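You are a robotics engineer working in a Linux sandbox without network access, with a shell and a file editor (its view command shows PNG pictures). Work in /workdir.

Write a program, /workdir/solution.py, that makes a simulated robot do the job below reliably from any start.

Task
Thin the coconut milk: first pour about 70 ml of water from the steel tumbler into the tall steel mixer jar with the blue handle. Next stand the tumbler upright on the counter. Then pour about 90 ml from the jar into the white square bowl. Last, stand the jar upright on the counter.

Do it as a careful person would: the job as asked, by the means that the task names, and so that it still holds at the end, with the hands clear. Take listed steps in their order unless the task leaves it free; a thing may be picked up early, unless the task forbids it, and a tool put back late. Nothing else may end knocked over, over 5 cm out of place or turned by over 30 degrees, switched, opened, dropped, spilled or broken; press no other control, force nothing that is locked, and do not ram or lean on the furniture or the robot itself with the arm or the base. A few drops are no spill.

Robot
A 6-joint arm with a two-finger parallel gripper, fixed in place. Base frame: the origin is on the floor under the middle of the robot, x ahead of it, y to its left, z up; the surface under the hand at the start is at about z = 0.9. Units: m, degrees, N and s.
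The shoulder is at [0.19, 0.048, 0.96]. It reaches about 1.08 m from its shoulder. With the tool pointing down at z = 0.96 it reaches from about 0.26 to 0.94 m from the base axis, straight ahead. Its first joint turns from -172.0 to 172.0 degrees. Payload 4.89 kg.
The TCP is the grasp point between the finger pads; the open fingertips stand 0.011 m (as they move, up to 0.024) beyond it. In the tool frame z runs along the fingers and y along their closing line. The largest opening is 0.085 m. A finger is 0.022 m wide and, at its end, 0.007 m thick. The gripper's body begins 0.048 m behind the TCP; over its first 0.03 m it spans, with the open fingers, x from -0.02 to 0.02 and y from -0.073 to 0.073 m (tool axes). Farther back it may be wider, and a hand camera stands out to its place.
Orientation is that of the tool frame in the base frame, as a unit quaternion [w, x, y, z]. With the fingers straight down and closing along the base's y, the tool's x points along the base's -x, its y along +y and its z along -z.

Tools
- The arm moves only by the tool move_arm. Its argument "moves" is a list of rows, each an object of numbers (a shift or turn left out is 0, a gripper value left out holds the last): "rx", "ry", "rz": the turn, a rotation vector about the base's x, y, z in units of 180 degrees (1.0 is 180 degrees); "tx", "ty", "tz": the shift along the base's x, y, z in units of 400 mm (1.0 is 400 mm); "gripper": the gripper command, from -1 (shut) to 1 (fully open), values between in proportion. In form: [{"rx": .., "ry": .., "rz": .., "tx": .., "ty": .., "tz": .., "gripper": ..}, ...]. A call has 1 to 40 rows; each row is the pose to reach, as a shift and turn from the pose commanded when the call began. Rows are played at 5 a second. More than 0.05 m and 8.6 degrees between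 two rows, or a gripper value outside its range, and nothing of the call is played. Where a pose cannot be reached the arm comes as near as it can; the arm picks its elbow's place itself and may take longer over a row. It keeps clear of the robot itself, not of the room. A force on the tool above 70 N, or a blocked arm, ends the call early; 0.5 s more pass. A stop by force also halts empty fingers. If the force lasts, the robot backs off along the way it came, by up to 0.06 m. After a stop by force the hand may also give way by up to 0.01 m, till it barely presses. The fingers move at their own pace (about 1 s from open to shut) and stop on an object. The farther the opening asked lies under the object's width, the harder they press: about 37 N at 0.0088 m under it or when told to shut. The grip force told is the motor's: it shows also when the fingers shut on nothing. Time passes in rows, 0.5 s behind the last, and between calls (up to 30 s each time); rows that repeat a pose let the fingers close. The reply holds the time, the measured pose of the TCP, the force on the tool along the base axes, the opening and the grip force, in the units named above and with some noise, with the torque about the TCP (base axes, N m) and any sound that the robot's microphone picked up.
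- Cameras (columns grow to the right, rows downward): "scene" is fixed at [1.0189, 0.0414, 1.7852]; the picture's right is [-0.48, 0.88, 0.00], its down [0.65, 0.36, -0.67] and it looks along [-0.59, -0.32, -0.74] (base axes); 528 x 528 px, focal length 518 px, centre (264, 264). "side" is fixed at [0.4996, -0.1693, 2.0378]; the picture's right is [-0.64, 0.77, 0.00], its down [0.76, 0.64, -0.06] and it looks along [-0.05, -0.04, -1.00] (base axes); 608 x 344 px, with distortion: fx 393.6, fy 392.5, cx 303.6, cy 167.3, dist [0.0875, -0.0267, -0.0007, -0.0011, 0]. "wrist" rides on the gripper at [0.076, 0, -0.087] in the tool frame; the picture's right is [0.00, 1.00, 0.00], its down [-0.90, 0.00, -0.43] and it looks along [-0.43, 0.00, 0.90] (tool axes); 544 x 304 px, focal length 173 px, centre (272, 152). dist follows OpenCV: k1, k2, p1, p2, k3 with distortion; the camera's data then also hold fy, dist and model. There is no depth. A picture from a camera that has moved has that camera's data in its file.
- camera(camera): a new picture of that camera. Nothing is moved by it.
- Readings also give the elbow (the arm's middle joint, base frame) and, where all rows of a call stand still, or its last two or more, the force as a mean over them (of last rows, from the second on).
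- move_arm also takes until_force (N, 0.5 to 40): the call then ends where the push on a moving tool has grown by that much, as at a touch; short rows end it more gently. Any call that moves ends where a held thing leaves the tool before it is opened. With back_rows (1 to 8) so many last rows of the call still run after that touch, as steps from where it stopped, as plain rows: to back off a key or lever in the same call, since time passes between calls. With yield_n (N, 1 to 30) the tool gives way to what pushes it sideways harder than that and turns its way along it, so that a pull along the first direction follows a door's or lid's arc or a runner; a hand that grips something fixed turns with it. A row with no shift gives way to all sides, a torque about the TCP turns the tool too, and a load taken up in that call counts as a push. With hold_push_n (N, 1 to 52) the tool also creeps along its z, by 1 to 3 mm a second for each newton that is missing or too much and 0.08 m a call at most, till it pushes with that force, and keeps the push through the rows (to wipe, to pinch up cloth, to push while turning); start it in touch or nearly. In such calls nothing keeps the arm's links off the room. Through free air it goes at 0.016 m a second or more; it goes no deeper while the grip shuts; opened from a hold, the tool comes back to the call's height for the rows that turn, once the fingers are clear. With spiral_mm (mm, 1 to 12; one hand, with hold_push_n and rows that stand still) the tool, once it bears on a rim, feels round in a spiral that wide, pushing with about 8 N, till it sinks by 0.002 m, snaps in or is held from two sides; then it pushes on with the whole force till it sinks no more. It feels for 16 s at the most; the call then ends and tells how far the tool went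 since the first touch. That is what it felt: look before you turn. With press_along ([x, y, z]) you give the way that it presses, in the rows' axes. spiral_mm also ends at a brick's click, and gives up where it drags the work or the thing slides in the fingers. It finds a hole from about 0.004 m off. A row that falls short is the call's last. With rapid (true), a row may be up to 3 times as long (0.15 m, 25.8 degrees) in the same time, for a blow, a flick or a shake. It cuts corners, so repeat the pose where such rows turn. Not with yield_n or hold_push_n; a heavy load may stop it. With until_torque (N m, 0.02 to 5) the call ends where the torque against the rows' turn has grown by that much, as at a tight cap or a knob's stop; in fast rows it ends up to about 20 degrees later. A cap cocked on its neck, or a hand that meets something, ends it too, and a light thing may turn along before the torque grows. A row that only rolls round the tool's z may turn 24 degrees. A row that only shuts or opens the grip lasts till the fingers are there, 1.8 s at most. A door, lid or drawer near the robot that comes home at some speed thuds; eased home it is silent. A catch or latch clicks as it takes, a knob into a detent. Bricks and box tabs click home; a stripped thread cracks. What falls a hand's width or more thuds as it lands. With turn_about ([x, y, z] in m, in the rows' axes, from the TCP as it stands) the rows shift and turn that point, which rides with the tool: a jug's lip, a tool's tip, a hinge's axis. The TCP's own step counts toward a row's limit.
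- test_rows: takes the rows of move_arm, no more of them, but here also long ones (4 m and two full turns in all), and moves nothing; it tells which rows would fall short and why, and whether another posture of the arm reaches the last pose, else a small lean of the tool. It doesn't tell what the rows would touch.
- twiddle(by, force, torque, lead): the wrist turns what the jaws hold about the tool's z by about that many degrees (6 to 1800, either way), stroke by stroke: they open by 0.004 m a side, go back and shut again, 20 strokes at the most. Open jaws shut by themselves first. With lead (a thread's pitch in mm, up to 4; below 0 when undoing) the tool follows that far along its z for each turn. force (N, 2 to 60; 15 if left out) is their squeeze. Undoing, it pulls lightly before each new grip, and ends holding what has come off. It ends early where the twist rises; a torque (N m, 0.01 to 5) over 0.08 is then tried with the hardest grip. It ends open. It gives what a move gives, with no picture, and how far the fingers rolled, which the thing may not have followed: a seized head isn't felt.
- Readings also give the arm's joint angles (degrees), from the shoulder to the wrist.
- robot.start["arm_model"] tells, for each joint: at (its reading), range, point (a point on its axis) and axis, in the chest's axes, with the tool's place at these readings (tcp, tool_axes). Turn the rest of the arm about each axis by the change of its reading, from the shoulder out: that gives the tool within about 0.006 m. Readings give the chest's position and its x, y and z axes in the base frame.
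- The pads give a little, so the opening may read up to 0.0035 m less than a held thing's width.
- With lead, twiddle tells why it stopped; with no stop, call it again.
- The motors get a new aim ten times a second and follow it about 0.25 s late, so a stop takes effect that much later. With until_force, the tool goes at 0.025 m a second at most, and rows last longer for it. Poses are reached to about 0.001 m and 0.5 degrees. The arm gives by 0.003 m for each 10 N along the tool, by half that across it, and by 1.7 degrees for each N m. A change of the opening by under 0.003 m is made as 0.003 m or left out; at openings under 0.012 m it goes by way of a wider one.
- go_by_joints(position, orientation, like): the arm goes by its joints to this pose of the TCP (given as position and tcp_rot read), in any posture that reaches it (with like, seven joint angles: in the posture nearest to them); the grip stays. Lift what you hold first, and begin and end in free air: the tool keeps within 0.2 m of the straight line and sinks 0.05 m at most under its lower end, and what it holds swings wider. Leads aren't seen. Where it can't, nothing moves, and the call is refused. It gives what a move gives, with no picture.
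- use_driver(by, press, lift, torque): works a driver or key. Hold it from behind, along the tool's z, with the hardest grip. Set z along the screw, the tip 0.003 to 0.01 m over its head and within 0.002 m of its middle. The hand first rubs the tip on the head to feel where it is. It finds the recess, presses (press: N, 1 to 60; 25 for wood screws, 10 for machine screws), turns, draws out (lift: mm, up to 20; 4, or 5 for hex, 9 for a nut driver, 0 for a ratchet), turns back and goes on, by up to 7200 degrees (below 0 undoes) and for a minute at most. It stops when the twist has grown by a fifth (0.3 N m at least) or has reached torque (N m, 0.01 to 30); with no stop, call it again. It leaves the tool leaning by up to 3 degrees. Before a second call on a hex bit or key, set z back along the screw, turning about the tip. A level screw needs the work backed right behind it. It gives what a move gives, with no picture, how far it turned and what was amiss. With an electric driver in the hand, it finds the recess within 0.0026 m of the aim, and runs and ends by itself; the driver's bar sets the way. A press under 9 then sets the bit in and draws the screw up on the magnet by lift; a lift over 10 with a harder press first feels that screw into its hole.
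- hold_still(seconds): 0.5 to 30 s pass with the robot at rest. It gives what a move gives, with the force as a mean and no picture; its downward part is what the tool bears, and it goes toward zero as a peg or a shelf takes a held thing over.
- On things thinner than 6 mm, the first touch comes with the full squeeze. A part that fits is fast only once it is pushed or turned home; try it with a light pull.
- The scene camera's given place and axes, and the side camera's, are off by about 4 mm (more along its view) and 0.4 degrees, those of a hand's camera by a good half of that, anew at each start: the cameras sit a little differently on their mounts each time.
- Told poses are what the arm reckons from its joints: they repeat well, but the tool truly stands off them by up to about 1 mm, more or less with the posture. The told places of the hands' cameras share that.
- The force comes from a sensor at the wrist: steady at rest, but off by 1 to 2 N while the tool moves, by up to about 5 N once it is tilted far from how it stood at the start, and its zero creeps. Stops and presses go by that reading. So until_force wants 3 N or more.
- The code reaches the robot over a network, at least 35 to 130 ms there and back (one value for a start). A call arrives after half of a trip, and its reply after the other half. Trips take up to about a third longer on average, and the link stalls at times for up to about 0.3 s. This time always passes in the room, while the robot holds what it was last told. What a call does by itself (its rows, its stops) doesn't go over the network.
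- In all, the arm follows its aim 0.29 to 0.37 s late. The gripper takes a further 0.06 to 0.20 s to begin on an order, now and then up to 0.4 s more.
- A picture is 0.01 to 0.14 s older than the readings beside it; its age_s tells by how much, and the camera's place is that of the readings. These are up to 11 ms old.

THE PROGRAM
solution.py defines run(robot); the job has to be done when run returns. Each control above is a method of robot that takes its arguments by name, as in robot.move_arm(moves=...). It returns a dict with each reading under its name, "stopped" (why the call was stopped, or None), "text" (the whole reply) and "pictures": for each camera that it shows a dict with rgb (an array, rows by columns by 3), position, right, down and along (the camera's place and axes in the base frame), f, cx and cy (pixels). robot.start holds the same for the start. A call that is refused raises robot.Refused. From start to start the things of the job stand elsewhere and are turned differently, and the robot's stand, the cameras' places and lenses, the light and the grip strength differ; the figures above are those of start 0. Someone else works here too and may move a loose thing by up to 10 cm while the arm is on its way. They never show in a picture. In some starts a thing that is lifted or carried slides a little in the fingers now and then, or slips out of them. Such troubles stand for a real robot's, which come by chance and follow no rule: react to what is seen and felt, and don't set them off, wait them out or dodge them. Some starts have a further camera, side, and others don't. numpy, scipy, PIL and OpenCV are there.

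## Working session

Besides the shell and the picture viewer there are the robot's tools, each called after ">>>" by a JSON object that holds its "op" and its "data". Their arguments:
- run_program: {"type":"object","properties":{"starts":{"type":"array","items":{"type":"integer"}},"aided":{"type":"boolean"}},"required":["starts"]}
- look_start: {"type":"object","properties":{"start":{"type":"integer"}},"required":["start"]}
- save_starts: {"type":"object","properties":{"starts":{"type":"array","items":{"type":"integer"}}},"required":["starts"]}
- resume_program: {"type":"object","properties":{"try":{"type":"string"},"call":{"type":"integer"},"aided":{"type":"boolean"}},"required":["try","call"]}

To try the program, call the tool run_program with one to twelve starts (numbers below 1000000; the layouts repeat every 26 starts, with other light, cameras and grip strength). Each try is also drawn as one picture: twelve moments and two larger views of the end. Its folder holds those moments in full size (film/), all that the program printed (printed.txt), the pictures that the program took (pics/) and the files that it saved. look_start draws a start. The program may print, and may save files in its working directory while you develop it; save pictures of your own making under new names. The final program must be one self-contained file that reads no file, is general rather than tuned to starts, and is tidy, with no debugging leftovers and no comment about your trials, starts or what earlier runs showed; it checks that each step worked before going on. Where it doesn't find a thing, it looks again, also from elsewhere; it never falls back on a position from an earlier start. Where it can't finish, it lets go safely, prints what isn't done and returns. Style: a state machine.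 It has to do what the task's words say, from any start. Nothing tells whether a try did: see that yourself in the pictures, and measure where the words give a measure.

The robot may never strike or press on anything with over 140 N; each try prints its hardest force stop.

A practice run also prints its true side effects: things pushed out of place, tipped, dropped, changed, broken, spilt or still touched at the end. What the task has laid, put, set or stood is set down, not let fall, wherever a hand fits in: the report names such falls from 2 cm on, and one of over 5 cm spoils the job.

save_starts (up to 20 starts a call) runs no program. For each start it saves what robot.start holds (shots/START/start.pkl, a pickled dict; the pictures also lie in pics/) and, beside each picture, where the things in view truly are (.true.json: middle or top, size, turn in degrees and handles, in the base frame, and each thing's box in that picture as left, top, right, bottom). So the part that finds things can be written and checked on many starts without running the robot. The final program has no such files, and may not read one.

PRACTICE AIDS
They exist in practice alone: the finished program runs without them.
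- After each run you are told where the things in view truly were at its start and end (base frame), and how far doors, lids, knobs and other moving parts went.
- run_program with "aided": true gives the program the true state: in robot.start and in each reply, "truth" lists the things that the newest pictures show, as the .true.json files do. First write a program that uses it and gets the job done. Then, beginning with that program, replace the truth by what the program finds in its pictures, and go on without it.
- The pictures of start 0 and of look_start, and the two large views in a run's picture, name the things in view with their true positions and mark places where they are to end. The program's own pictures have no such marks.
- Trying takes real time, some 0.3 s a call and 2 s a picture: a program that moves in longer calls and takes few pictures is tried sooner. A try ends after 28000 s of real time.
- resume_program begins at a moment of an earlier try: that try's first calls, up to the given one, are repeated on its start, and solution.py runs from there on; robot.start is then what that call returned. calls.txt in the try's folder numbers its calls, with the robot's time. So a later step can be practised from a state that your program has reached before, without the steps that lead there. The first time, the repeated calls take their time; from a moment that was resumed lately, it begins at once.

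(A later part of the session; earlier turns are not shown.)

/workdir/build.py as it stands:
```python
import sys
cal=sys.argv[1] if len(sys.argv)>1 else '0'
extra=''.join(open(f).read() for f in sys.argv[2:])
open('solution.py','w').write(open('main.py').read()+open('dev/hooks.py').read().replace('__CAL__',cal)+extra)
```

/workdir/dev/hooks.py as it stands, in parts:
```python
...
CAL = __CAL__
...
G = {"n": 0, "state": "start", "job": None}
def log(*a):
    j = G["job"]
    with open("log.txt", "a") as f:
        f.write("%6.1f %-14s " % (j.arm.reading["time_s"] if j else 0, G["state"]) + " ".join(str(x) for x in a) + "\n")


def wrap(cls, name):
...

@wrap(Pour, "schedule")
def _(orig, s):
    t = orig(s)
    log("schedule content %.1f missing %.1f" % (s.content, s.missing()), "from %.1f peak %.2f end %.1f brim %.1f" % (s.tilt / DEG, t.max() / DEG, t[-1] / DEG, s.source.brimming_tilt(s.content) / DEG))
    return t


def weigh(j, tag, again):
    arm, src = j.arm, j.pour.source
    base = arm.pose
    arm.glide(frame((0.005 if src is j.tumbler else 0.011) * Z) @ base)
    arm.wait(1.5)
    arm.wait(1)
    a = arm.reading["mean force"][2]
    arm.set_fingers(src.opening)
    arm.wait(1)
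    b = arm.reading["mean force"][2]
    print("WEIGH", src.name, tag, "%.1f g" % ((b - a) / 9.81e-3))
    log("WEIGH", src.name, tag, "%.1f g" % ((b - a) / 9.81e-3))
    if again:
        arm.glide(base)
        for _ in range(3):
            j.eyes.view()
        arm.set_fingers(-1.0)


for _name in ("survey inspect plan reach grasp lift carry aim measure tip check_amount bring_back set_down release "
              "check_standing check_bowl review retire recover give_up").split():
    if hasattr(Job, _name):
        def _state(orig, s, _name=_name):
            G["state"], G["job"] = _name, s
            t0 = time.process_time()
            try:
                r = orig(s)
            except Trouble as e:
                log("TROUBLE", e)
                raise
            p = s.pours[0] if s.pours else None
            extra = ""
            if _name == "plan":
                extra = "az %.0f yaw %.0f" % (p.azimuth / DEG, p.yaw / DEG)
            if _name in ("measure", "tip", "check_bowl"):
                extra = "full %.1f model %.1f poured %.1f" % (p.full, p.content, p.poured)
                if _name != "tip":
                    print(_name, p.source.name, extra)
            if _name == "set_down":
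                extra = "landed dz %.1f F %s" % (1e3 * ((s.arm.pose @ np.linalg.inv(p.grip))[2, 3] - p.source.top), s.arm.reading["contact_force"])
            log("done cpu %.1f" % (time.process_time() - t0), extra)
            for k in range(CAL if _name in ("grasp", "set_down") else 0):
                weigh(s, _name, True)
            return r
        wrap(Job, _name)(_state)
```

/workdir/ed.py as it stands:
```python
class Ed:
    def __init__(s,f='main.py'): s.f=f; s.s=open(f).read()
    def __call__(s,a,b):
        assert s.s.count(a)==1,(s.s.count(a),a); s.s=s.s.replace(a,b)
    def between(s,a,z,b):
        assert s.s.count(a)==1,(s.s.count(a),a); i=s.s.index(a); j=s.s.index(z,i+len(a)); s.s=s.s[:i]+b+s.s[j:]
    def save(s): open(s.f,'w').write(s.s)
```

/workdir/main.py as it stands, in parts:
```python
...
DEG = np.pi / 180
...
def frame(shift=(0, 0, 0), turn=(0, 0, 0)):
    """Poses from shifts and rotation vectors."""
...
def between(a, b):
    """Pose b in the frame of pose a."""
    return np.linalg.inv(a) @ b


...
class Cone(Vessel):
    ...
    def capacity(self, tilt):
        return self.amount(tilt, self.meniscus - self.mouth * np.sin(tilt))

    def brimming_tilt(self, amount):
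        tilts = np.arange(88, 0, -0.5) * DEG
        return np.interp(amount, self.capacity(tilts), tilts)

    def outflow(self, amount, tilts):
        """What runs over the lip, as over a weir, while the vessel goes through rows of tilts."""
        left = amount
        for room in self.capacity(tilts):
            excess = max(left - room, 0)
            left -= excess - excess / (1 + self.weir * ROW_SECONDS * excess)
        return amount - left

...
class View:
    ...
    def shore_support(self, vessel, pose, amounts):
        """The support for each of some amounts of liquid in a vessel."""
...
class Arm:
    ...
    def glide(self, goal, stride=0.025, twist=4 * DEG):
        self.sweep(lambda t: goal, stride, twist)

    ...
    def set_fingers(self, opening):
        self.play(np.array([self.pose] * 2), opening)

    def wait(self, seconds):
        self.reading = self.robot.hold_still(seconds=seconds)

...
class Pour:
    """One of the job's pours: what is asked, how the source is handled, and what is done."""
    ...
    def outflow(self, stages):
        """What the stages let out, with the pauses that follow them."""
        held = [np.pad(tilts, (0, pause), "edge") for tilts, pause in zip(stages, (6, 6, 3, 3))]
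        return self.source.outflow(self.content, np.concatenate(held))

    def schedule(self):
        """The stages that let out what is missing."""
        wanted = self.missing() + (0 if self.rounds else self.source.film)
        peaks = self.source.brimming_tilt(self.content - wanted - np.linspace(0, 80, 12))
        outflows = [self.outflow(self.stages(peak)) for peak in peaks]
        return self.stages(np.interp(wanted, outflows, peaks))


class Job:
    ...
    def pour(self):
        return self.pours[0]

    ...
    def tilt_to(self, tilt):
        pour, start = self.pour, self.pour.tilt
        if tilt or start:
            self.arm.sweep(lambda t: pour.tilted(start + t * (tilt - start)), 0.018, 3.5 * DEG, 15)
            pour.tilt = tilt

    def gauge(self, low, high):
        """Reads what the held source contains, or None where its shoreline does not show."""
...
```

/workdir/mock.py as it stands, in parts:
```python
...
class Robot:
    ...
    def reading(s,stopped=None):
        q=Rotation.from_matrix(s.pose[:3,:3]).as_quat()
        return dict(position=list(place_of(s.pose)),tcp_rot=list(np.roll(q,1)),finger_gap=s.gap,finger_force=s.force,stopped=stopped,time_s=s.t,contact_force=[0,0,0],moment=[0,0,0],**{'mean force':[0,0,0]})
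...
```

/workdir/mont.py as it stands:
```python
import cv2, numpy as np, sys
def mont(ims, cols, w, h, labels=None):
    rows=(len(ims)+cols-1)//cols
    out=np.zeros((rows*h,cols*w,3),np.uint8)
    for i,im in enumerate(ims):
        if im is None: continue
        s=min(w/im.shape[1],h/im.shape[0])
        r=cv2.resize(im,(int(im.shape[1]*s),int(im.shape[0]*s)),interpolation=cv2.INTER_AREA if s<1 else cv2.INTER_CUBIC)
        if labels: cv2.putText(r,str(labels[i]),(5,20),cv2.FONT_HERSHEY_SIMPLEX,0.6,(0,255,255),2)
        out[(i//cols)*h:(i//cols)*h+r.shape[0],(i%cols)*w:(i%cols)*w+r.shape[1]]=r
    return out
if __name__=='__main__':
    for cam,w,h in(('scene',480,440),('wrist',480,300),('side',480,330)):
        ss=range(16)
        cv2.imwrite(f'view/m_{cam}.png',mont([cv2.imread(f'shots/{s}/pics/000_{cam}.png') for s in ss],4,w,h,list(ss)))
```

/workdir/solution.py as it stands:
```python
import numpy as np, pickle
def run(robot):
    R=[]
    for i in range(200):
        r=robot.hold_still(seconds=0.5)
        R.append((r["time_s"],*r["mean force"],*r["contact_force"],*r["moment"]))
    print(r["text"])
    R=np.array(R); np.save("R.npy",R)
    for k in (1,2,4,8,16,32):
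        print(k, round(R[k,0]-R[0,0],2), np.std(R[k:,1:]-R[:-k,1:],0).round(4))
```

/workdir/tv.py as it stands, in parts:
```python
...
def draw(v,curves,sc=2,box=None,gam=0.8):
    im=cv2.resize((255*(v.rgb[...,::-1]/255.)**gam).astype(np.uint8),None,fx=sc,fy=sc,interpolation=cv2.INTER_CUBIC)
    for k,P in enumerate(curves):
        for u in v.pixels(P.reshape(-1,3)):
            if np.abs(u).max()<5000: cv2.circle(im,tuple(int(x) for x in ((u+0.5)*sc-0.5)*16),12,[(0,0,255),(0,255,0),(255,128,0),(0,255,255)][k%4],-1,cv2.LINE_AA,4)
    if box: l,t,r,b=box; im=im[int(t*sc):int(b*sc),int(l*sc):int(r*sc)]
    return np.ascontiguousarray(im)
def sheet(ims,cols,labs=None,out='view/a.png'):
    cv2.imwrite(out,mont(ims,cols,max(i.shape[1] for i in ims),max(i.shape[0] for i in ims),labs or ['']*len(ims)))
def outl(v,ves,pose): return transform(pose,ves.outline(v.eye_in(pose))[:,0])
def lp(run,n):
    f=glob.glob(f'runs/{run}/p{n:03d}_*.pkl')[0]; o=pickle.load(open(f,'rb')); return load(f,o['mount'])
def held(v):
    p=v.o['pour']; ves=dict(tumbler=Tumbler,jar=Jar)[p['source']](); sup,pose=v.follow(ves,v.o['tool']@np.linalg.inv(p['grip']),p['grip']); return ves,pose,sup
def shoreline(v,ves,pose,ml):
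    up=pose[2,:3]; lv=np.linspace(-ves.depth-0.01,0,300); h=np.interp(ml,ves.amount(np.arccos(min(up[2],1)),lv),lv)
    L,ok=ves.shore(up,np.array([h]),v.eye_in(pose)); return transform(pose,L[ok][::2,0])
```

>>> {"op": "run_program", "data": {"starts": [3], "aided": true}}

```text
start 3: the program ran to its end; ended at 209 s after 200 calls; force stops 0; side effects: none; picture: runs/015_start3/film.png
truly, at the start (base frame, m): steel tumbler middle [0.56, -0.69, 0.953], turned 32.0 degrees; mixer jar middle [0.533, -0.35, 1.008], turned 105.0 degrees; black granite counter top [0.85, -0.35, 0.9], turned -90.0 degrees; square bowl middle [0.791, -0.133, 0.932], turned -79.0 degrees
truly, at the end (base frame, m): steel tumbler middle [0.56, -0.69, 0.953], turned 32.0 degrees; mixer jar middle [0.533, -0.35, 1.008], turned 105.0 degrees; black granite counter top [0.85, -0.35, 0.9], turned -90.0 degrees; square bowl middle [0.791, -0.133, 0.932], turned -79.0 degrees
time_s: 208.7
position: [0.3712, 0.1122, 1.3258]
tcp_rot: [0.0, 0.0, 1.0, 0.0]
contact_force: [-0.2, 0.4, -0.1]
mean force: [-0.11, 0.38, -0.14]
moment: [-0.05, -0.04, 0.0]
finger_gap: 0.085
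finger_force: 0.0
joint angles: [-4.1, -18.1, 0.0, 76.8, 58.7, 90.0, -4.0]
elbow: [-0.0709, 0.016, 1.364]
chest position: [-0.0, -0.0, 0.9599]
chest axes: [[1.0, 0.0, 0.0], [0.0, 1.0, 0.0], [0.0, 0.0, 1.0]]
1 1.0 [0.0273 0.028  0.027  0.2257 0.2252 0.2327 0.0332 0.0317 0.0081]
2 2.0 [0.0305 0.0353 0.0328 0.2306 0.2431 0.2337 0.0354 0.0332 0.0072]
4 4.1 [0.0399 0.0468 0.0411 0.2426 0.2168 0.2361 0.0311 0.0348 0.0078]
8 8.3 [0.0539 0.0591 0.0519 0.2227 0.2211 0.2212 0.0328 0.0324 0.0082]
16 16.6 [0.0719 0.0768 0.0697 0.2452 0.2519 0.2398 0.0362 0.0351 0.0081]
32 33.5 [0.0807 0.0767 0.0908 0.2445 0.2377 0.2505 0.035  0.0355 0.0081]
```

```bash
cd /workdir && cat > /tmp/e.py <<'E'
from ed import Ed
rep=Ed('dev/hooks.py')
rep.between('''def weigh(j, tag, again):''','''

for _name in''','''def weigh(j, tag, n):
    arm, src = j.arm, j.pour.source
    base, ws = arm.pose, []
    for k in range(n):
        arm.glide(frame((0.005 if src is j.tumbler else 0.011) * Z) @ base)
        arm.wait(2)
        arm.wait(0.5)
        a = arm.reading["mean force"][2]
        arm.set_fingers(src.opening if src is j.tumbler else -0.6)
        arm.wait(0.5)
        b = arm.reading["mean force"][2]
        ws.append((b - a) / 9.81e-3)
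        arm.glide(base)
        arm.set_fingers(-1.0)
    msg = "WEIGH %s %s %.1f +- %.1f g %s" % (src.name, tag, np.mean(ws), np.std(ws) / np.sqrt(max(n - 1, 1)), np.round(ws))
    print(msg)
    log(msg)
''')
rep('''            for k in range(CAL if _name in ("grasp", "set_down") else 0):
                weigh(s, _name, True)
''','''            if CAL and (_name == "grasp" and p.source.name not in G or _name == "set_down" and p.rounds):
                G[p.source.name] = 1
                weigh(s, _name, CAL)
            if CAL and _name == "measure" and r.__name__ == "bring_back":
                s.tilt_to(p.source.sounding_tilt)
                print("sounding after", s.gauge(10, p.full + 60))
''')
rep('''            if _name in ("measure", "tip", "check_bowl"):
                extra = "full %.1f model %.1f poured %.1f" % (p.full, p.content, p.poured)
''','''            if _name in ("sound", "measure", "tip", "check_bowl"):
                extra = "full %.1f model %.1f poured %.1f" % (p.full or 0, p.content or 0, p.poured)
''')
rep("carry aim measure","carry sound aim measure")
rep('''"from %.1f peak %.2f end %.1f brim %.1f" % (s.tilt / DEG, t.max() / DEG, t[-1] / DEG, s.source.brimming_tilt(s.content) / DEG))''',
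'''"from %.1f brim %.1f" % (s.tilt / DEG, s.source.brimming_tilt(s.content) / DEG), (np.array(t)[:, -1] / DEG).round(2))''')
rep('''@wrap(Pour, "schedule")''','''@wrap(Arm, "play")
def _(orig, s, poses, *a, **k):
    t0 = time.time()
    try:
        return orig(s, poses, *a, **k)
    finally:
        if time.time() - t0 > 30:
            log("SLOW call: %d rows, %.0f s" % (len(poses), time.time() - t0))
        if "sound" in s.reading["text"] or s.reading["stopped"] and "until_force" not in k:
            log("REPLY", s.reading["stopped"], [l for l in s.reading["text"].split("\\n") if "sound" in l])


@wrap(Pour, "schedule")''')
rep.save()
E
PYTHONPATH=. python3 /tmp/e.py; python3 build.py 8; python3 - <<'E'
import sys; sys.path.insert(0,'/workdir')
from main import *
import time
for V,c,w in ((Tumbler,155,70),(Tumbler,200,70),(Jar,478,90)):
    p=Pour(V(),None,w); p.content=c; p.tilt=p.source.brimming_tilt(c)-6*DEG
    t=time.time(); s=p.schedule(); print(np.array(s)[:,-1]/DEG,p.outflow(s),time.time()-t, c-p.source.capacity(s[2][-1]))
E
```

```text
[57.75954977 65.12692321 71.02082196 54.99366503] 73.00994818043195 0.02865314483642578 93.88428123256779
[49.08786946 57.33003988 63.92377622 48.10589022] 73.00155958881771 0.02896595001220703 95.41162928589972
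[61.7042388  63.8578508  65.5807404  57.27888364] 92.00069949441536 0.028211355209350586 126.80659357487605
```

>>> {"op": "run_program", "data": {"starts": [6,7,8,10], "aided": true}}

```text
start 6: the program ran to its end; ended at 441 s after 284 calls; force stops 0; side effects: none; picture: runs/016_start6/film.png
truly, at the start (base frame, m): steel tumbler middle [0.581, -0.625, 0.953], turned -23.0 degrees; mixer jar middle [0.627, -0.414, 1.008], turned 53.0 degrees; black granite counter top [0.9, -0.3, 0.9], turned -90.0 degrees; square bowl middle [0.841, -0.083, 0.932], turned -79.0 degrees
truly, at the end (base frame, m): steel tumbler middle [0.575, -0.623, 0.953], turned -35.0 degrees; mixer jar middle [0.627, -0.414, 1.008], turned 53.0 degrees; black granite counter top [0.9, -0.3, 0.9], turned -90.0 degrees; square bowl middle [0.841, -0.083, 0.932], turned -79.0 degrees; chilli paste bowl middle [0.735, -0.103, 0.918], turned -90.0 degrees; strainer middle [0.947, -0.294, 0.976], turned -139.0 degrees; square plate middle [0.795, -0.044, 0.908], turned -85.0 degrees
truly, parts that move: mixer speed dial turns from 0 (shut) to 105 (open) degrees: -0 at the start, -0 to -0 on the way, -0 at the end; top right counter unit drawer slides from 0 (shut) to 475 (open) mm: 0 at the start, 0 to 0 on the way, 0 at the end
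WEIGH tumbler grasp 251.0 +- 3.8 g [238. 248. 256. 244. 262. 263. 261. 238.]
Setback in 'lift': the tumbler has slid in the fingers.
sound tumbler full 0.0 model 180.0 poured 0.0
measure tumbler full 176.5 model 176.5 poured 0.0
measure tumbler full 176.5 model 103.5 poured 68.5
sounding after 103.5
WEIGH tumbler set_down 205.7 +- 12.4 g [182. 175. 245. 232. 214. 154. 192. 251.]
Poured about 69 ml from the tumbler into the jar; the tumbler stands upright.
Setback in 'reach': the jar is no longer where it was.
Setback in 'reach': the jar is no longer where it was.
Setback in 'reach': the jar is no longer where it was.
Setback in 'reach': the jar is no longer where it was.
Setback in 'reach': the jar is no longer where it was.
Setback in 'reach': the jar is no longer where it was.
Setback in 'reach': the jar is no longer where it was.
Setback in 'reach': the jar is no longer where it was.
Not done: 90 ml from the jar into the bowl (about 0 ml are poured).

start 7: the program ran to its end; ended at 533 s after 335 calls; force stops 0; side effects: none; picture: runs/016_start7/film.png
truly, at the start (base frame, m): steel tumbler middle [0.584, -0.513, 0.953], turned -73.0 degrees; mixer jar middle [0.45, -0.342, 1.008], turned 0.0 degrees; black granite counter top [0.8, -0.35, 0.9], turned -90.0 degrees; square bowl middle [0.741, -0.133, 0.932], turned -78.0 degrees
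truly, at the end (base frame, m): steel tumbler middle [0.582, -0.514, 0.953], turned -79.0 degrees; mixer jar middle [0.45, -0.348, 1.008], turned -5.0 degrees; black granite counter top [0.8, -0.35, 0.9], turned -90.0 degrees; square bowl middle [0.741, -0.133, 0.932], turned -78.0 degrees
truly, parts that move: mixer speed dial turns from 0 (shut) to 105 (open) degrees: -0 at the start, -0 to -0 on the way, -0 at the end; mixer coupler turns from 0 (shut) to 360 (open) degrees: -0 at the start, -0 to -0 on the way, -0 at the end; mixer reset button slides from 0 (shut) to 3 (open) mm: -0 at the start, -0 to -0 on the way, -0 at the end; top left counter unit drawer slides from 0 (shut) to 475 (open) mm: 0 at the start, 0 to 0 on the way, 0 at the end
WEIGH tumbler grasp 249.4 +- 3.1 g [268. 248. 250. 241. 244. 247. 244. 255.]
sound tumbler full 0.0 model 171.0 poured 0.0
measure tumbler full 172.0 model 172.0 poured 0.0
measure tumbler full 172.0 model 99.0 poured 67.5
sounding after 101.5
WEIGH tumbler set_down 212.5 +- 14.4 g [194. 224. 205. 220. 190. 288. 147. 232.]
Poured about 68 ml from the tumbler into the jar; the tumbler stands upright.
WEIGH jar grasp 1254.3 +- 23.5 g [1211. 1297. 1325. 1254. 1281. 1150. 1186. 1331.]
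sound jar full 0.0 model 512.5 poured 0.0
measure jar full 471.5 model 471.5 poured 0.0
measure jar full 471.5 model 379.5 poured 94.0
sounding after 397.5
WEIGH jar set_down 1145.9 +- 20.8 g [1154. 1171. 1011. 1211. 1150. 1172. 1137. 1161.]
check_bowl jar full 485.4 model 379.5 poured 107.9
Poured about 108 ml from the jar into the bowl; the jar stands upright.

start 8: the program ran to its end; ended at 549 s after 333 calls; force stops 0; side effects: none; picture: runs/016_start8/film.png
truly, at the start (base frame, m): steel tumbler middle [0.539, -0.632, 0.953], turned 46.0 degrees; mixer jar middle [0.488, -0.16, 1.008], turned 125.0 degrees; black granite counter top [0.85, -0.3, 0.9], turned -90.0 degrees; square bowl middle [0.791, -0.083, 0.932], turned -79.0 degrees
truly, at the end (base frame, m): steel tumbler middle [0.529, -0.63, 0.953], turned 33.0 degrees; mixer jar middle [0.478, -0.164, 1.008], turned 145.0 degrees; black granite counter top [0.85, -0.3, 0.9], turned -90.0 degrees; square bowl middle [0.791, -0.083, 0.932], turned -79.0 degrees
truly, parts that move: mixer speed dial turns from 0 (shut) to 105 (open) degrees: -0 at the start, -0 to -0 on the way, -0 at the end
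WEIGH tumbler grasp 248.7 +- 11.1 g [204. 278. 225. 211. 285. 270. 263. 253.]
sound tumbler full 0.0 model 157.5 poured 0.0
measure tumbler full 151.0 model 151.0 poured 0.0
measure tumbler full 151.0 model 78.0 poured 72.5
sounding after 75.5
WEIGH tumbler set_down 171.5 +- 8.9 g [171. 167. 169. 170. 177. 167. 128. 221.]
Poured about 72 ml from the tumbler into the jar; the tumbler stands upright.
Setback in 'grasp': stopped in row 1: the held thing left the tool; the commanded pose is now the measured one.
Setback in 'lift': the jar has slid in the fingers.
sound jar full 0.0 model 517.0 poured 0.0
measure jar full 467.0 model 467.0 poured 0.0
measure jar full 467.0 model 375.0 poured 77.5
measure jar full 467.0 model 362.5 poured 104.0
sounding after 375.5
WEIGH jar set_down 1052.9 +- 32.5 g [1008. 1052.  863. 1143. 1018. 1087. 1128. 1123.]
check_bowl jar full 492.9 model 362.5 poured 129.9
Poured about 130 ml from the jar into the bowl; the jar stands upright.

start 10: the program ran to its end; ended at 548 s after 339 calls; force stops 0; side effects: none; picture: runs/016_start10/film.png
truly, at the start (base frame, m): steel tumbler middle [0.556, -0.673, 0.953], turned -50.0 degrees; mixer jar middle [0.625, -0.401, 1.008], turned -41.0 degrees; black granite counter top [0.9, -0.4, 0.9], turned -90.0 degrees; square bowl middle [0.841, -0.183, 0.932], turned -79.0 degrees
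truly, at the end (base frame, m): steel tumbler middle [0.552, -0.672, 0.953], turned -59.0 degrees; mixer jar middle [0.621, -0.409, 1.008], turned -48.0 degrees; black granite counter top [0.9, -0.4, 0.9], turned -90.0 degrees; square bowl middle [0.841, -0.183, 0.932], turned -79.0 degrees
truly, parts that move: mixer speed dial turns from 0 (shut) to 105 (open) degrees: -0 at the start, -0 to -0 on the way, -0 at the end
WEIGH tumbler grasp 247.2 +- 12.7 g [264. 205. 198. 287. 277. 213. 268. 265.]
sound tumbler full 0.0 model 156.5 poured 0.0
measure tumbler full 150.5 model 150.5 poured 0.0
measure tumbler full 150.5 model 77.5 poured 74.0
sounding after 73.5
WEIGH tumbler set_down 175.7 +- 10.1 g [143. 165. 162. 201. 164. 231. 155. 185.]
Poured about 74 ml from the tumbler into the jar; the tumbler stands upright.
WEIGH jar grasp 1175.1 +- 37.3 g [1142. 1246. 1163. 1100. 1122. 1409. 1101. 1118.]
sound jar full 0.0 model 510.5 poured 0.0
measure jar full 490.5 model 490.5 poured 0.0
measure jar full 490.5 model 398.5 poured 90.0
sounding after 415.0
WEIGH jar set_down 1149.7 +- 15.8 g [1189. 1129. 1181. 1060. 1203. 1140. 1156. 1140.]
check_bowl jar full 493.1 model 398.5 poured 92.6
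Poured about 93 ml from the jar into the bowl; the jar stands upright.
```

```bash
cd /workdir; for s in 7 8 10; do echo == $s; sed -n '/sight bowl/,$p' runs/016_start$s/log.txt | grep -v "done cpu [0-9.]* $" | cut -c1-170; done; grep -h SLOW runs/016*/log.txt
```

```text
== 7
 268.8 inspect        #27 sight bowl moved 19.7 sup 0.74 [ 0.7408 -0.1335  0.958 ] mount [-1.5689 -2.9559  1.8035] [0. 0. 0.]
 268.8 plan           done cpu 0.2 az 49 yaw 136
 279.1 reach          #28 sight jar moved 4.6 sup 0.76 [ 0.4254 -0.3447  1.115 ] mount [-1.7342 -2.7074  2.0102] [0. 0. 0.]
 281.3 reach          #29 sight jar moved 0.7 sup 0.44 [ 0.426  -0.3443  1.115 ] mount [-1.7209 -2.5935  1.829 ] [0. 0. 0.]
 369.5 grasp          WEIGH jar grasp 1254.3 +- 23.5 g [1211. 1297. 1325. 1254. 1281. 1150. 1186. 1331.]
 373.0 lift           #30 follow sup 0.44 d [-1.5  1.  -3.1] [ 0.17  0.78 -0.  ] tilt 0.79 gap 0.0029 33.9 F [-0.6, -0.3, -12.8]
 378.7 carry          #31 follow sup 0.46 d [-0.  -0.8  0.9] [0.17 0.56 0.  ] tilt 0.59 gap 0.0029 33.6 F [-0.4, -0.8, -12.2]
 378.7 carry          search bowl [(0.43, [0.741, -0.134]), (0.43, [0.742, -0.134]), (0.12, [0.645, -0.14])]
 382.8 sound          #34 follow sup 0.45 d [-0.3 -0.3 -0.1] [ 0.01 -0.14  0.  ] tilt 0.46 gap 0.0029 33.7 F [-0.5, -0.6, -12.4]
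 382.8 sound          #35 follow sup 0.45 d [ 0.6 -0.  -0.9] [ 0.25  0.05 -0.4 ] tilt 0.63 gap 0.0029 33.7 F [-0.5, -0.6, -12.4]
 382.8 sound          #36 follow sup 0.44 d [ 0.1  0.  -0.1] [-0.02 -0.03 -0.4 ] tilt 0.60 gap 0.0029 33.7 F [-0.5, -0.6, -12.4]
 382.8 sound          #34 shore jar 505.0 ml sup 0.59
 382.8 sound          #35 shore jar 512.5 ml sup 0.60
 382.8 sound          #36 shore jar 513.0 ml sup 0.59
 382.8 sound          done cpu 2.4 full 0.0 model 512.5 poured 0.0
 392.0 aim            #37 follow sup 0.56 d [0.4 0.1 2.6] [-0.24 -1.47 -0.  ] tilt 52.71 gap 0.0029 34.0 F [-2.1, 2.3, -15.3]
 392.0 aim            #37 misses free 0.06 sup 0.94 [ 0.    -0.003  0.   ]
 396.2 measure        #38 follow sup 0.57 d [-0.1  0.1  0.2] [-0.33 -0.08 -0.  ] tilt 54.10 gap 0.0029 34.1 F [-2.1, 2.7, -14.8]
 396.2 measure        #39 follow sup 0.56 d [-0. -0. -0.] [ 0.01 -0.01 -0.  ] tilt 54.09 gap 0.0029 34.1 F [-2.1, 2.7, -14.8]
 396.2 measure        #40 follow sup 0.56 d [-0.  0. -0.] [ 0. -0.  0.] tilt 54.09 gap 0.0029 34.1 F [-2.1, 2.7, -14.8]
 396.2 measure        #38 shore jar 470.5 ml sup 0.81
 396.2 measure        #39 shore jar 471.5 ml sup 0.81
 396.2 measure        #40 shore jar 471.5 ml sup 0.80
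 396.2 measure        done cpu 1.6 full 471.5 model 471.5 poured 0.0
 400.0 tip            schedule content 471.5 missing 90.0 from 55.5 brim 61.5 [61.92 64.08 65.82 57.5 ]
 402.2 tip            #41 follow sup 0.55 d [-0.7  0.4 -0. ] [ 0.36 -0.49 -0.  ] tilt 61.43 gap 0.0029 33.7 F [-2.4, 2.8, -14.6]
 404.8 tip            SLOW call: 7 rows, 42 s
 404.8 tip            #42 follow sup 0.51 d [-1.2  0.1 -0.4] [ 0.32 -0.19 -0.28] tilt 63.89 gap 0.0029 34.5 F [-2.6, 2.4, -14.6]
 407.6 tip            SLOW call: 7 rows, 46 s
 409.7 tip            SLOW call: 7 rows, 35 s
 409.7 tip            done cpu 1.1 full 471.5 model 379.5 poured 0.0
 413.4 measure        #43 follow sup 0.55 d [-0.6  0.2 -0.6] [ 0.19  0.3  -0.  ] tilt 54.48 gap 0.0029 34.4 F [-1.8, 2.8, -13.9]
 413.4 measure        #44 follow sup 0.56 d [-0.  0.  0.] [ 0.01 -0.   -0.  ] tilt 54.48 gap 0.0029 34.4 F [-1.8, 2.8, -13.9]
 413.4 measure        #45 follow sup 0.55 d [0.  0.1 0.1] [-0.02  0.01  0.  ] tilt 54.48 gap 0.0029 34.4 F [-1.8, 2.8, -13.9]
 413.4 measure        #43 shore jar 374.5 ml sup 0.70
 413.4 measure        #44 shore jar 375.5 ml sup 0.70
 413.4 measure        #45 shore jar 375.5 ml sup 0.69
 413.4 measure        done cpu 1.8 full 471.5 model 379.5 poured 94.0
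 424.2 measure        #46 follow sup 0.46 d [-0.8  0.4 -2. ] [ 0.43  1.14 -0.  ] tilt 1.22 gap 0.0029 34.3 F [0.0, -0.4, -10.7]
 424.2 measure        #47 follow sup 0.47 d [ 0.  0. -0.] [-0.08  0.03  0.  ] tilt 1.22 gap 0.0029 34.3 F [0.0, -0.4, -10.7]
 424.2 measure        #48 follow sup 0.45 d [-0. -0. -0.] [ 0.05 -0.02  0.  ] tilt 1.22 gap 0.0029 34.3 F [0.0, -0.4, -10.7]
 424.2 measure        #46 shore jar 397.5 ml sup 0.65
 424.2 measure        #47 shore jar 397.0 ml sup 0.65
 424.2 measure        #48 shore jar 397.5 ml sup 0.64
 432.4 set_down       #49 follow sup 0.45 d [ 2.7  0.3 -0.9] [-0.59 -0.57 -0.37] tilt 0.82 gap 0.0029 33.4 F [-0.7, -0.4, -11.5]
 436.6 set_down       done cpu 0.6 landed dz -2.9 F [-0.7, -0.1, -8.8]
 518.5 set_down       WEIGH jar set_down 1145.9 +- 20.8 g [1154. 1171. 1011. 1211. 1150. 1172. 1137. 1161.]
 522.4 check_standing #50 sight jar moved 3.9 sup 0.75 [ 0.4253 -0.3481  1.115 ] mount [-1.73   -2.6544  1.9255] [0. 0. 0.]
 527.3 check_bowl     #51 sight bowl moved 0.3 sup 0.66 [ 0.7405 -0.1333  0.958 ] mount [-1.72   -2.7485  1.9154] [0. 0. 0.]
 527.3 check_bowl     #51 shore bowl 112.5 ml sup 0.72
 527.3 check_bowl     done cpu 0.5 full 485.4 model 379.5 poured 107.9
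== 8
 287.9 inspect        #27 sight bowl moved 10.4 sup 0.80 [ 0.791 -0.083  0.958] mount [ 1.6718 -0.9142  3.9223] [0. 0. 0.]
 287.9 plan           done cpu 0.2 az 384 yaw 350
 300.8 reach          #28 sight jar moved 2.9 sup 0.61 [ 0.5    -0.1802  1.115 ] mount [ 1.0272 -1.4219  4.2206] [0. 0. 0.]
 303.1 reach          #29 sight jar moved 1.0 sup 0.38 [ 0.4999 -0.1812  1.115 ] mount [ 1.0379 -1.4143  4.1199] [0. 0. 0.]
 315.9 grasp          REPLY stopped in row 1: the held thing left the tool; the commanded pose is now the measured one []
 315.9 set_down       #30 follow sup 0.48 d [-2.6 -0.5 -1.9] [-2.52 -1.45 -0.26] tilt 2.65 gap 0.006 36.4 F [-0.7, -4.2, 0.2]
 319.9 set_down       done cpu 0.5 landed dz -0.3 F [-3.7, -2.7, 0.8]
 323.4 check_standing #31 sight jar moved 3.2 sup 0.64 [ 0.4967 -0.1811  1.115 ] mount [ 1.0115 -1.435   4.2964] [0. 0. 0.]
 328.1 inspect        #32 sight bowl moved 0.7 sup 0.54 [ 0.7916 -0.0828  0.958 ] mount [ 1.3266 -1.3387  4.2105] [0. 0. 0.]
 331.9 inspect        #33 sight jar moved 2.8 sup 0.58 [ 0.4994 -0.1803  1.115 ] mount [ 1.2679 -1.4917  4.5085] [0. 0. 0.]
 331.9 plan           done cpu 0.2 az 384 yaw 355
 335.4 reach          #34 sight jar moved 3.1 sup 0.68 [ 0.4964 -0.1812  1.115 ] mount [ 1.2364 -1.5423  4.5804] [0. 0. 0.]
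 337.8 reach          #35 sight jar moved 1.5 sup 0.36 [ 0.4965 -0.1827  1.115 ] mount [ 1.2425 -1.5391  4.4852] [0. 0. 0.]
 344.0 lift           #36 follow sup 0.34 d [  1.5  -2.1 -18.3] [-7.05 -2.77 -0.65] tilt 7.57 gap 0.0081 36.7 F [-1.5, -1.3, -12.3]
 344.0 lift           TROUBLE the jar has slid in the fingers
 344.0 set_down       #37 follow sup 0.52 d [-0.1  2.9  7.6] [-0.48  7.43  0.02] tilt 8.81 gap 0.0081 36.7 F [-1.5, -1.3, -12.3]
 349.0 set_down       done cpu 0.5 landed dz -3.5 F [-1.3, -0.7, -11.4]
 352.5 check_standing #38 sight jar moved 1.6 sup 0.63 [ 0.4952 -0.1819  1.115 ] mount [ 1.2495 -1.5574  4.5662] [0. 0. 0.]
 357.3 inspect        #39 sight bowl moved 0.1 sup 0.50 [ 0.7915 -0.0828  0.958 ] mount [ 1.267  -1.5103  4.4743] [0. 0. 0.]
 361.0 inspect        #40 sight jar moved 2.9 sup 0.61 [ 0.4979 -0.181   1.115 ] mount [ 1.1989 -1.658   4.6704] [0. 0. 0.]
 361.0 plan           done cpu 0.2 az 384 yaw 356
 364.6 reach          #41 sight jar moved 2.9 sup 0.64 [ 0.4951 -0.1815  1.115 ] mount [ 1.1751 -1.7052  4.7327] [0. 0. 0.]
 366.9 reach          #42 sight jar moved 1.7 sup 0.36 [ 0.4954 -0.1832  1.115 ] mount [ 1.1788 -1.7091  4.6502] [0. 0. 0.]
 373.0 lift           #43 follow sup 0.35 d [ 1.6 -2.  -1.7] [ 1.  -0.5  0. ] tilt 1.12 gap 0.0075 36.7 F [-1.6, -2.1, -12.7]
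 376.0 carry          #44 follow sup 0.35 d [  2.1  -1.5 -10.7] [-7.22 -1.04 -0.49] tilt 7.30 gap 0.0075 36.8 F [-1.1, -0.5, -11.7]
 376.0 carry          search bowl [(1.41, [0.799, -0.09]), (1.41, [0.799, -0.09]), (1.22, [0.8, -0.09]), (0.92, [0.79, -0.082])]
 380.3 sound          #47 follow sup 0.45 d [-2.1  1.3  4.9] [0.52 4.55 0.37] tilt 7.56 gap 0.0075 35.9 F [-1.0, -0.6, -11.9]
 380.3 sound          #48 follow sup 0.45 d [-0.1  0.1  0.2] [-0.06  0.02  0.  ] tilt 7.62 gap 0.0075 35.9 F [-1.0, -0.6, -11.9]
 380.3 sound          #49 follow sup 0.46 d [ 0. -0. -0.] [ 0.03  0.02 -0.  ] tilt 7.60 gap 0.0075 35.9 F [-1.0, -0.6, -11.9]
 380.3 sound          #47 shore jar 516.0 ml sup 0.32
 380.3 sound          #48 shore jar 517.0 ml sup 0.28
 380.3 sound          #49 shore jar 518.5 ml sup 0.31
 380.3 sound          done cpu 2.4 full 0.0 model 517.0 poured 0.0
 389.3 aim            #50 follow sup 0.49 d [-0.8 -3.5  4.4] [ 0.24 -3.44 -0.  ] tilt 50.59 gap 0.0063 36.9 F [-3.2, -4.8, -11.0]
 389.3 aim            #50 misses free 0.07 sup 0.64 [-0.003 -0.003  0.   ]
 394.7 measure        #51 follow sup 0.51 d [-0.2 -0.2  0.1] [0.16 0.37 0.3 ] tilt 54.41 gap 0.0063 36.9 F [-2.7, -4.3, -12.0]
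 394.7 measure        #52 follow sup 0.51 d [-0.1  0.  -0. ] [-0.04 -0.06 -0.  ] tilt 54.35 gap 0.0063 36.9 F [-2.7, -4.3, -12.0]
 394.7 measure        #53 follow sup 0.50 d [ 0. -0. -0.] [ 0.01 -0.02  0.  ] tilt 54.33 gap 0.0063 36.9 F [-2.7, -4.3, -12.0]
 394.7 measure        #51 shore jar 465.5 ml sup 0.43
 394.7 measure        #52 shore jar 467.0 ml sup 0.42
 394.7 measure        #53 shore jar 467.5 ml sup 0.44
 394.7 measure        done cpu 1.7 full 467.0 model 467.0 poured 0.0
 398.0 tip            schedule content 467.0 missing 90.0 from 55.6 brim 61.6 [62.06 64.24 65.98 57.66]
 400.1 tip            SLOW call: 7 rows, 39 s
 400.1 tip            #54 follow sup 0.53 d [0.  0.1 0.5] [-0.14 -0.38  0.  ] tilt 61.68 gap 0.0069 36.6 F [-3.3, -5.7, -12.0]
 402.9 tip            SLOW call: 7 rows, 46 s
 402.9 tip            #55 follow sup 0.46 d [-1.   0.2  0.3] [-0.5   0.07  0.  ] tilt 64.31 gap 0.0069 36.6 F [-2.7, -6.1, -11.8]
 405.7 tip            SLOW call: 7 rows, 45 s
 407.9 tip            SLOW call: 7 rows, 33 s
 407.9 tip            done cpu 1.1 full 467.0 model 375.0 poured 0.0
 411.7 measure        #56 follow sup 0.52 d [-1.1  0.7 -0. ] [-0.62 -0.08 -0.29] tilt 53.96 gap 0.0069 36.9 F [-2.2, -5.0, -10.9]
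 411.7 measure        #57 follow sup 0.53 d [-0.   0.  -0.2] [ 0.02 -0.24 -0.  ] tilt 53.73 gap 0.0069 36.9 F [-2.2, -5.0, -10.9]
 411.7 measure        #58 follow sup 0.54 d [ 0.1 -0.  -0. ] [ 0.03  0.05 -0.  ] tilt 53.78 gap 0.0069 36.9 F [-2.2, -5.0, -10.9]
 411.7 measure        #56 shore jar 385.5 ml sup 0.39
 411.7 measure        #57 shore jar 388.5 ml sup 0.40
 411.7 measure        #58 shore jar 387.5 ml sup 0.40
 411.7 measure        done cpu 1.5 full 467.0 model 375.0 poured 77.5
 414.9 tip            schedule content 375.0 missing 12.5 from 58.7 brim 64.7 [64.84 65.38 65.81 58.18]
 417.1 tip            #59 follow sup 0.49 d [ 0.5 -0.3  1.6] [-0.2 -0.2  0. ] tilt 64.64 gap 0.0069 36.4 F [-3.5, -6.1, -11.3]
 419.9 tip            SLOW call: 7 rows, 35 s
 419.9 tip            #60 follow sup 0.53 d [-0.5 -0.3  1.3] [-0.17 -0.05  0.  ] tilt 65.33 gap 0.0069 36.5 F [-2.8, -6.4, -10.0]
 422.6 tip            SLOW call: 7 rows, 41 s
 424.7 tip            SLOW call: 7 rows, 32 s
 424.7 tip            done cpu 1.0 full 467.0 model 362.5 poured 77.5
 428.5 measure        #61 follow sup 0.50 d [-0.   0.2 -0. ] [ 0.1  -0.4  -0.28] tilt 53.64 gap 0.0069 36.9 F [-3.2, -5.0, -10.9]
 428.5 measure        #62 follow sup 0.51 d [0.  0.  0.3] [-0.01  0.3  -0.  ] tilt 53.94 gap 0.0069 36.9 F [-3.2, -5.0, -10.9]
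 428.5 measure        #63 follow sup 0.55 d [-0.  -0.  -0.1] [ 0.03 -0.14  0.  ] tilt 53.81 gap 0.0069 36.9 F [-3.2, -5.0, -10.9]
 428.5 measure        #61 shore jar 362.5 ml sup 0.49
 428.5 measure        #62 shore jar 358.0 ml sup 0.47
 428.5 measure        #63 shore jar 361.0 ml sup 0.46
 428.5 measure        done cpu 1.5 full 467.0 model 362.5 poured 104.0
 439.6 measure        #64 follow sup 0.48 d [-0.7 -0.2 -1.7] [-0.32  0.5   0.  ] tilt 0.60 gap 0.0063 36.9 F [-0.7, -0.1, -11.8]
 439.6 measure        #65 follow sup 0.49 d [0.  0.2 0.4] [ 0.    0.31 -0.  ] tilt 0.87 gap 0.0063 36.9 F [-0.7, -0.1, -11.8]
 439.6 measure        #66 follow sup 0.46 d [ 0.1 -0.1 -0.2] [ 0.08 -0.07  0.  ] tilt 0.77 gap 0.0063 36.9 F [-0.7, -0.1, -11.8]
 439.6 measure        #64 shore jar 373.0 ml sup 0.30
 439.6 measure        #65 shore jar 377.0 ml sup 0.30
 439.6 measure        #66 shore jar 375.5 ml sup 0.32
 444.2 set_down       #67 follow sup 0.50 d [-0.4  0.2  0.3] [0.33 0.14 0.33] tilt 0.36 gap 0.0063 36.6 F [-1.2, -1.6, -11.0]
 449.2 set_down       done cpu 0.5 landed dz -1.9 F [-1.9, -1.7, -8.0]
 535.1 set_down       WEIGH jar set_down 1052.9 +- 32.5 g [1008. 1052.  863. 1143. 1018. 1087. 1128. 1123.]
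 538.6 check_standing #68 sight jar moved 4.6 sup 0.58 [ 0.4958 -0.1787  1.115 ] mount [ 1.1762 -1.7204  4.7227] [0. 0. 0.]
 543.2 check_bowl     #69 sight bowl moved 0.3 sup 0.48 [ 0.7919 -0.083   0.958 ] mount [ 1.1893 -1.6858  4.6639] [0. 0. 0.]
 543.2 check_bowl     #69 shore bowl 138.5 ml sup 0.72
 543.2 check_bowl     done cpu 0.6 full 492.9 model 362.5 poured 129.9
== 10
 279.2 inspect        #27 sight bowl moved 2.9 sup 0.60 [ 0.8407 -0.1822  0.958 ] mount [-0.2518 -0.0059  3.4976] [0. 0. 0.]
 279.2 plan           done cpu 0.1 az 57 yaw 94
 288.9 reach          #28 sight jar moved 1.4 sup 0.82 [ 0.6041 -0.3859  1.115 ] mount [ 0.3115 -0.3629  3.6519] [0. 0. 0.]
 291.2 reach          #29 sight jar moved 0.6 sup 0.39 [ 0.6046 -0.3861  1.115 ] mount [ 0.41   -0.1476  3.4276] [0. 0. 0.]
 380.8 grasp          WEIGH jar grasp 1175.1 +- 37.3 g [1142. 1246. 1163. 1100. 1122. 1409. 1101. 1118.]
 384.3 lift           #30 follow sup 0.43 d [ 3.7  0.  -5.9] [-0.06  2.02  0.  ] tilt 2.02 gap 0.0035 19.0 F [-0.5, -0.7, -13.4]
 387.7 carry          #31 follow sup 0.45 d [-1.2 -0.5 -1.3] [ 0.41  1.07 -0.  ] tilt 1.14 gap 0.0046 19.2 F [-0.9, -0.1, -12.8]
 387.7 carry          search bowl [(0.82, [0.839, -0.188]), (0.82, [0.839, -0.188]), (0.71, [0.839, -0.189]), (0.36, [0.843, -0.193])]
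 392.0 sound          #34 follow sup 0.45 d [-1.7 -0.7 -0.5] [-0.29 -0.8   0.49] tilt 0.29 gap 0.0046 19.1 F [-0.7, 0.2, -12.8]
 392.0 sound          #35 follow sup 0.45 d [ 1.1 -0.5  0.3] [ 0.16  0.53 -0.  ] tilt 0.85 gap 0.0046 19.1 F [-0.7, 0.2, -12.8]
 392.0 sound          #36 follow sup 0.47 d [2.2 1.4 0.1] [-0.23  0.52  0.53] tilt 1.32 gap 0.0046 19.1 F [-0.7, 0.2, -12.8]
 392.0 sound          #34 shore jar 520.0 ml sup 0.64
 392.0 sound          #35 shore jar 514.0 ml sup 0.65
 392.0 sound          #36 shore jar 509.0 ml sup 0.65
 397.2 sound          #37 follow sup 0.46 d [-0.1 -0.  -0.2] [ 0.16 -0.15  0.  ] tilt 1.19 gap 0.0046 19.3 F [-0.8, 0.1, -12.9]
 397.2 sound          #38 follow sup 0.46 d [ 1.  -0.2  0.3] [-0.21  0.58 -0.  ] tilt 1.75 gap 0.0046 19.3 F [-0.8, 0.1, -12.9]
 397.2 sound          #39 follow sup 0.45 d [-1.1  0.2 -0.1] [ 0.1  -0.47 -0.  ] tilt 1.29 gap 0.0046 19.3 F [-0.8, 0.1, -12.9]
 397.2 sound          #37 shore jar 511.0 ml sup 0.66
 397.2 sound          #38 shore jar 506.5 ml sup 0.65
 397.2 sound          #39 shore jar 510.5 ml sup 0.68
 397.2 sound          done cpu 4.9 full 0.0 model 510.5 poured 0.0
 406.6 aim            #40 follow sup 0.43 d [-3.2  1.4  5.9] [-0.47 -3.59 -0.01] tilt 50.66 gap 0.0028 18.2 F [-1.4, -0.2, -11.8]
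 406.6 aim            #40 misses free 0.05 sup 0.95 [ 0.    -0.006  0.   ]
 411.8 measure        #41 follow sup 0.43 d [ 0.1  0.  -0.5] [ 0.33  0.02 -0.29] tilt 54.26 gap 0.0028 17.8 F [-1.4, -0.5, -11.6]
 411.8 measure        #42 follow sup 0.43 d [ 0.  -0.  -0.1] [ 0.1  -0.09  0.  ] tilt 54.17 gap 0.0028 17.8 F [-1.4, -0.5, -11.6]
 411.8 measure        #43 follow sup 0.43 d [0. 0. 0.] [-0.06  0.03 -0.  ] tilt 54.20 gap 0.0028 17.8 F [-1.4, -0.5, -11.6]
 411.8 measure        #41 shore jar 488.5 ml sup 0.71
 411.8 measure        #42 shore jar 492.0 ml sup 0.72
 411.8 measure        #43 shore jar 490.5 ml sup 0.71
 411.8 measure        done cpu 1.7 full 490.5 model 490.5 poured 0.0
 414.9 tip            schedule content 490.5 missing 90.0 from 54.9 brim 60.9 [61.3  63.43 65.13 56.85]
 417.0 tip            #44 follow sup 0.42 d [1.1 0.7 0.5] [ 0.37 -0.62  0.  ] tilt 60.68 gap 0.0028 18.1 F [-1.0, -0.8, -11.4]
 419.7 tip            SLOW call: 7 rows, 38 s
 419.7 tip            #45 follow sup 0.40 d [-0.6 -0.2  0.4] [-0.31  0.09  0.  ] tilt 63.52 gap 0.0032 17.8 F [-0.8, -0.3, -11.4]
 422.5 tip            SLOW call: 7 rows, 45 s
 424.6 tip            SLOW call: 7 rows, 35 s
 424.6 tip            done cpu 1.2 full 490.5 model 398.5 poured 0.0
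 428.3 measure        #46 follow sup 0.44 d [-0.4 -0.2 -0.2] [-0.04  0.28 -0.32] tilt 54.52 gap 0.0028 17.9 F [-1.3, -0.5, -10.8]
 428.3 measure        #47 follow sup 0.43 d [-0.1 -0.   0. ] [ 0.   -0.01 -0.  ] tilt 54.51 gap 0.0028 17.9 F [-1.3, -0.5, -10.8]
 428.3 measure        #48 follow sup 0.44 d [ 0.1  0.  -0. ] [0.01 0.01 0.  ] tilt 54.52 gap 0.0028 17.9 F [-1.3, -0.5, -10.8]
 428.3 measure        #46 shore jar 398.0 ml sup 0.61
 428.3 measure        #47 shore jar 398.5 ml sup 0.64
 428.3 measure        #48 shore jar 398.5 ml sup 0.65
 428.3 measure        done cpu 1.7 full 490.5 model 398.5 poured 90.0
 439.2 measure        #49 follow sup 0.45 d [ 0.3 -1.7 -3.1] [ 0.13  1.53 -0.36] tilt 1.54 gap 0.0032 18.0 F [-0.8, -0.3, -11.7]
 439.2 measure        #50 follow sup 0.45 d [-0.   0.3  0.1] [-0.17  0.11  0.  ] tilt 1.65 gap 0.0032 18.0 F [-0.8, -0.3, -11.7]
 439.2 measure        #51 follow sup 0.44 d [0.5 0.5 0.1] [-0.16  0.14 -0.  ] tilt 1.80 gap 0.0032 18.0 F [-0.8, -0.3, -11.7]
 439.2 measure        #49 shore jar 415.0 ml sup 0.56
 439.2 measure        #50 shore jar 414.0 ml sup 0.56
 439.2 measure        #51 shore jar 415.0 ml sup 0.58
 445.1 set_down       #52 follow sup 0.42 d [ 2.7 -0.5 -1.2] [ 0.42 -0.22  0.  ] tilt 0.47 gap 0.0035 18.1 F [-0.3, 0.3, -12.2]
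 449.3 set_down       done cpu 0.6 landed dz -3.5 F [-1.1, -0.1, -9.1]
 532.9 set_down       WEIGH jar set_down 1149.7 +- 15.8 g [1189. 1129. 1181. 1060. 1203. 1140. 1156. 1140.]
 536.4 check_standing #53 sight jar moved 5.2 sup 0.80 [ 0.6027 -0.3909  1.115 ] mount [ 0.3633 -0.2392  3.5235] [0. 0. 0.]
 542.2 check_bowl     #54 sight bowl moved 0.8 sup 0.71 [ 0.8405 -0.183   0.958 ] mount [ 0.2345 -0.0495  3.5672] [0. 0. 0.]
 542.2 check_bowl     #54 shore bowl 93.5 ml sup 0.75
 542.2 check_bowl     done cpu 0.6 full 493.1 model 398.5 poured 92.6
 151.6 tip            SLOW call: 7 rows, 56 s
 154.2 tip            SLOW call: 7 rows, 66 s
 156.3 tip            SLOW call: 7 rows, 37 s
 419.7 tip            SLOW call: 7 rows, 38 s
 422.5 tip            SLOW call: 7 rows, 45 s
 424.6 tip            SLOW call: 7 rows, 35 s
 180.5 tip            SLOW call: 7 rows, 34 s
 143.8 tip            SLOW call: 7 rows, 32 s
 146.4 tip            SLOW call: 7 rows, 70 s
 148.6 tip            SLOW call: 7 rows, 39 s
 404.8 tip            SLOW call: 7 rows, 42 s
 407.6 tip            SLOW call: 7 rows, 46 s
 409.7 tip            SLOW call: 7 rows, 35 s
 400.1 tip            SLOW call: 7 rows, 39 s
 402.9 tip            SLOW call: 7 rows, 46 s
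 405.7 tip            SLOW call: 7 rows, 45 s
 407.9 tip            SLOW call: 7 rows, 33 s
 419.9 tip            SLOW call: 7 rows, 35 s
 422.6 tip            SLOW call: 7 rows, 41 s
 424.7 tip            SLOW call: 7 rows, 32 s
```

```bash
cd /workdir && cat > c15.py <<'E'
from tv import *
ims=[];labs=[]
for a in sys.argv[2:]:
    run,ns=a.split(':')
    for n in map(int,ns.split(',')):
        v=lp(run,n); ves,pose,sup=held(v)
        am=np.arange(330,600,0.5) if ves.name=='jar' else np.arange(30,260,.5); s=v.shore_support(ves,pose,am)
        ims.append(draw(v,[outl(v,ves,pose)[::2],shoreline(v,ves,pose,am[s.argmax()])[::2]],sc=2,box=(200,20,544,304))); labs.append(f'{run} {n} {am[s.argmax()]}')
sheet(ims,int(sys.argv[1]),labs)
E
python3 c15.py 3 016_start7:36,40,45 016_start8:49,53,58 016_start10:39,43,48
```

```text
(no output)
```

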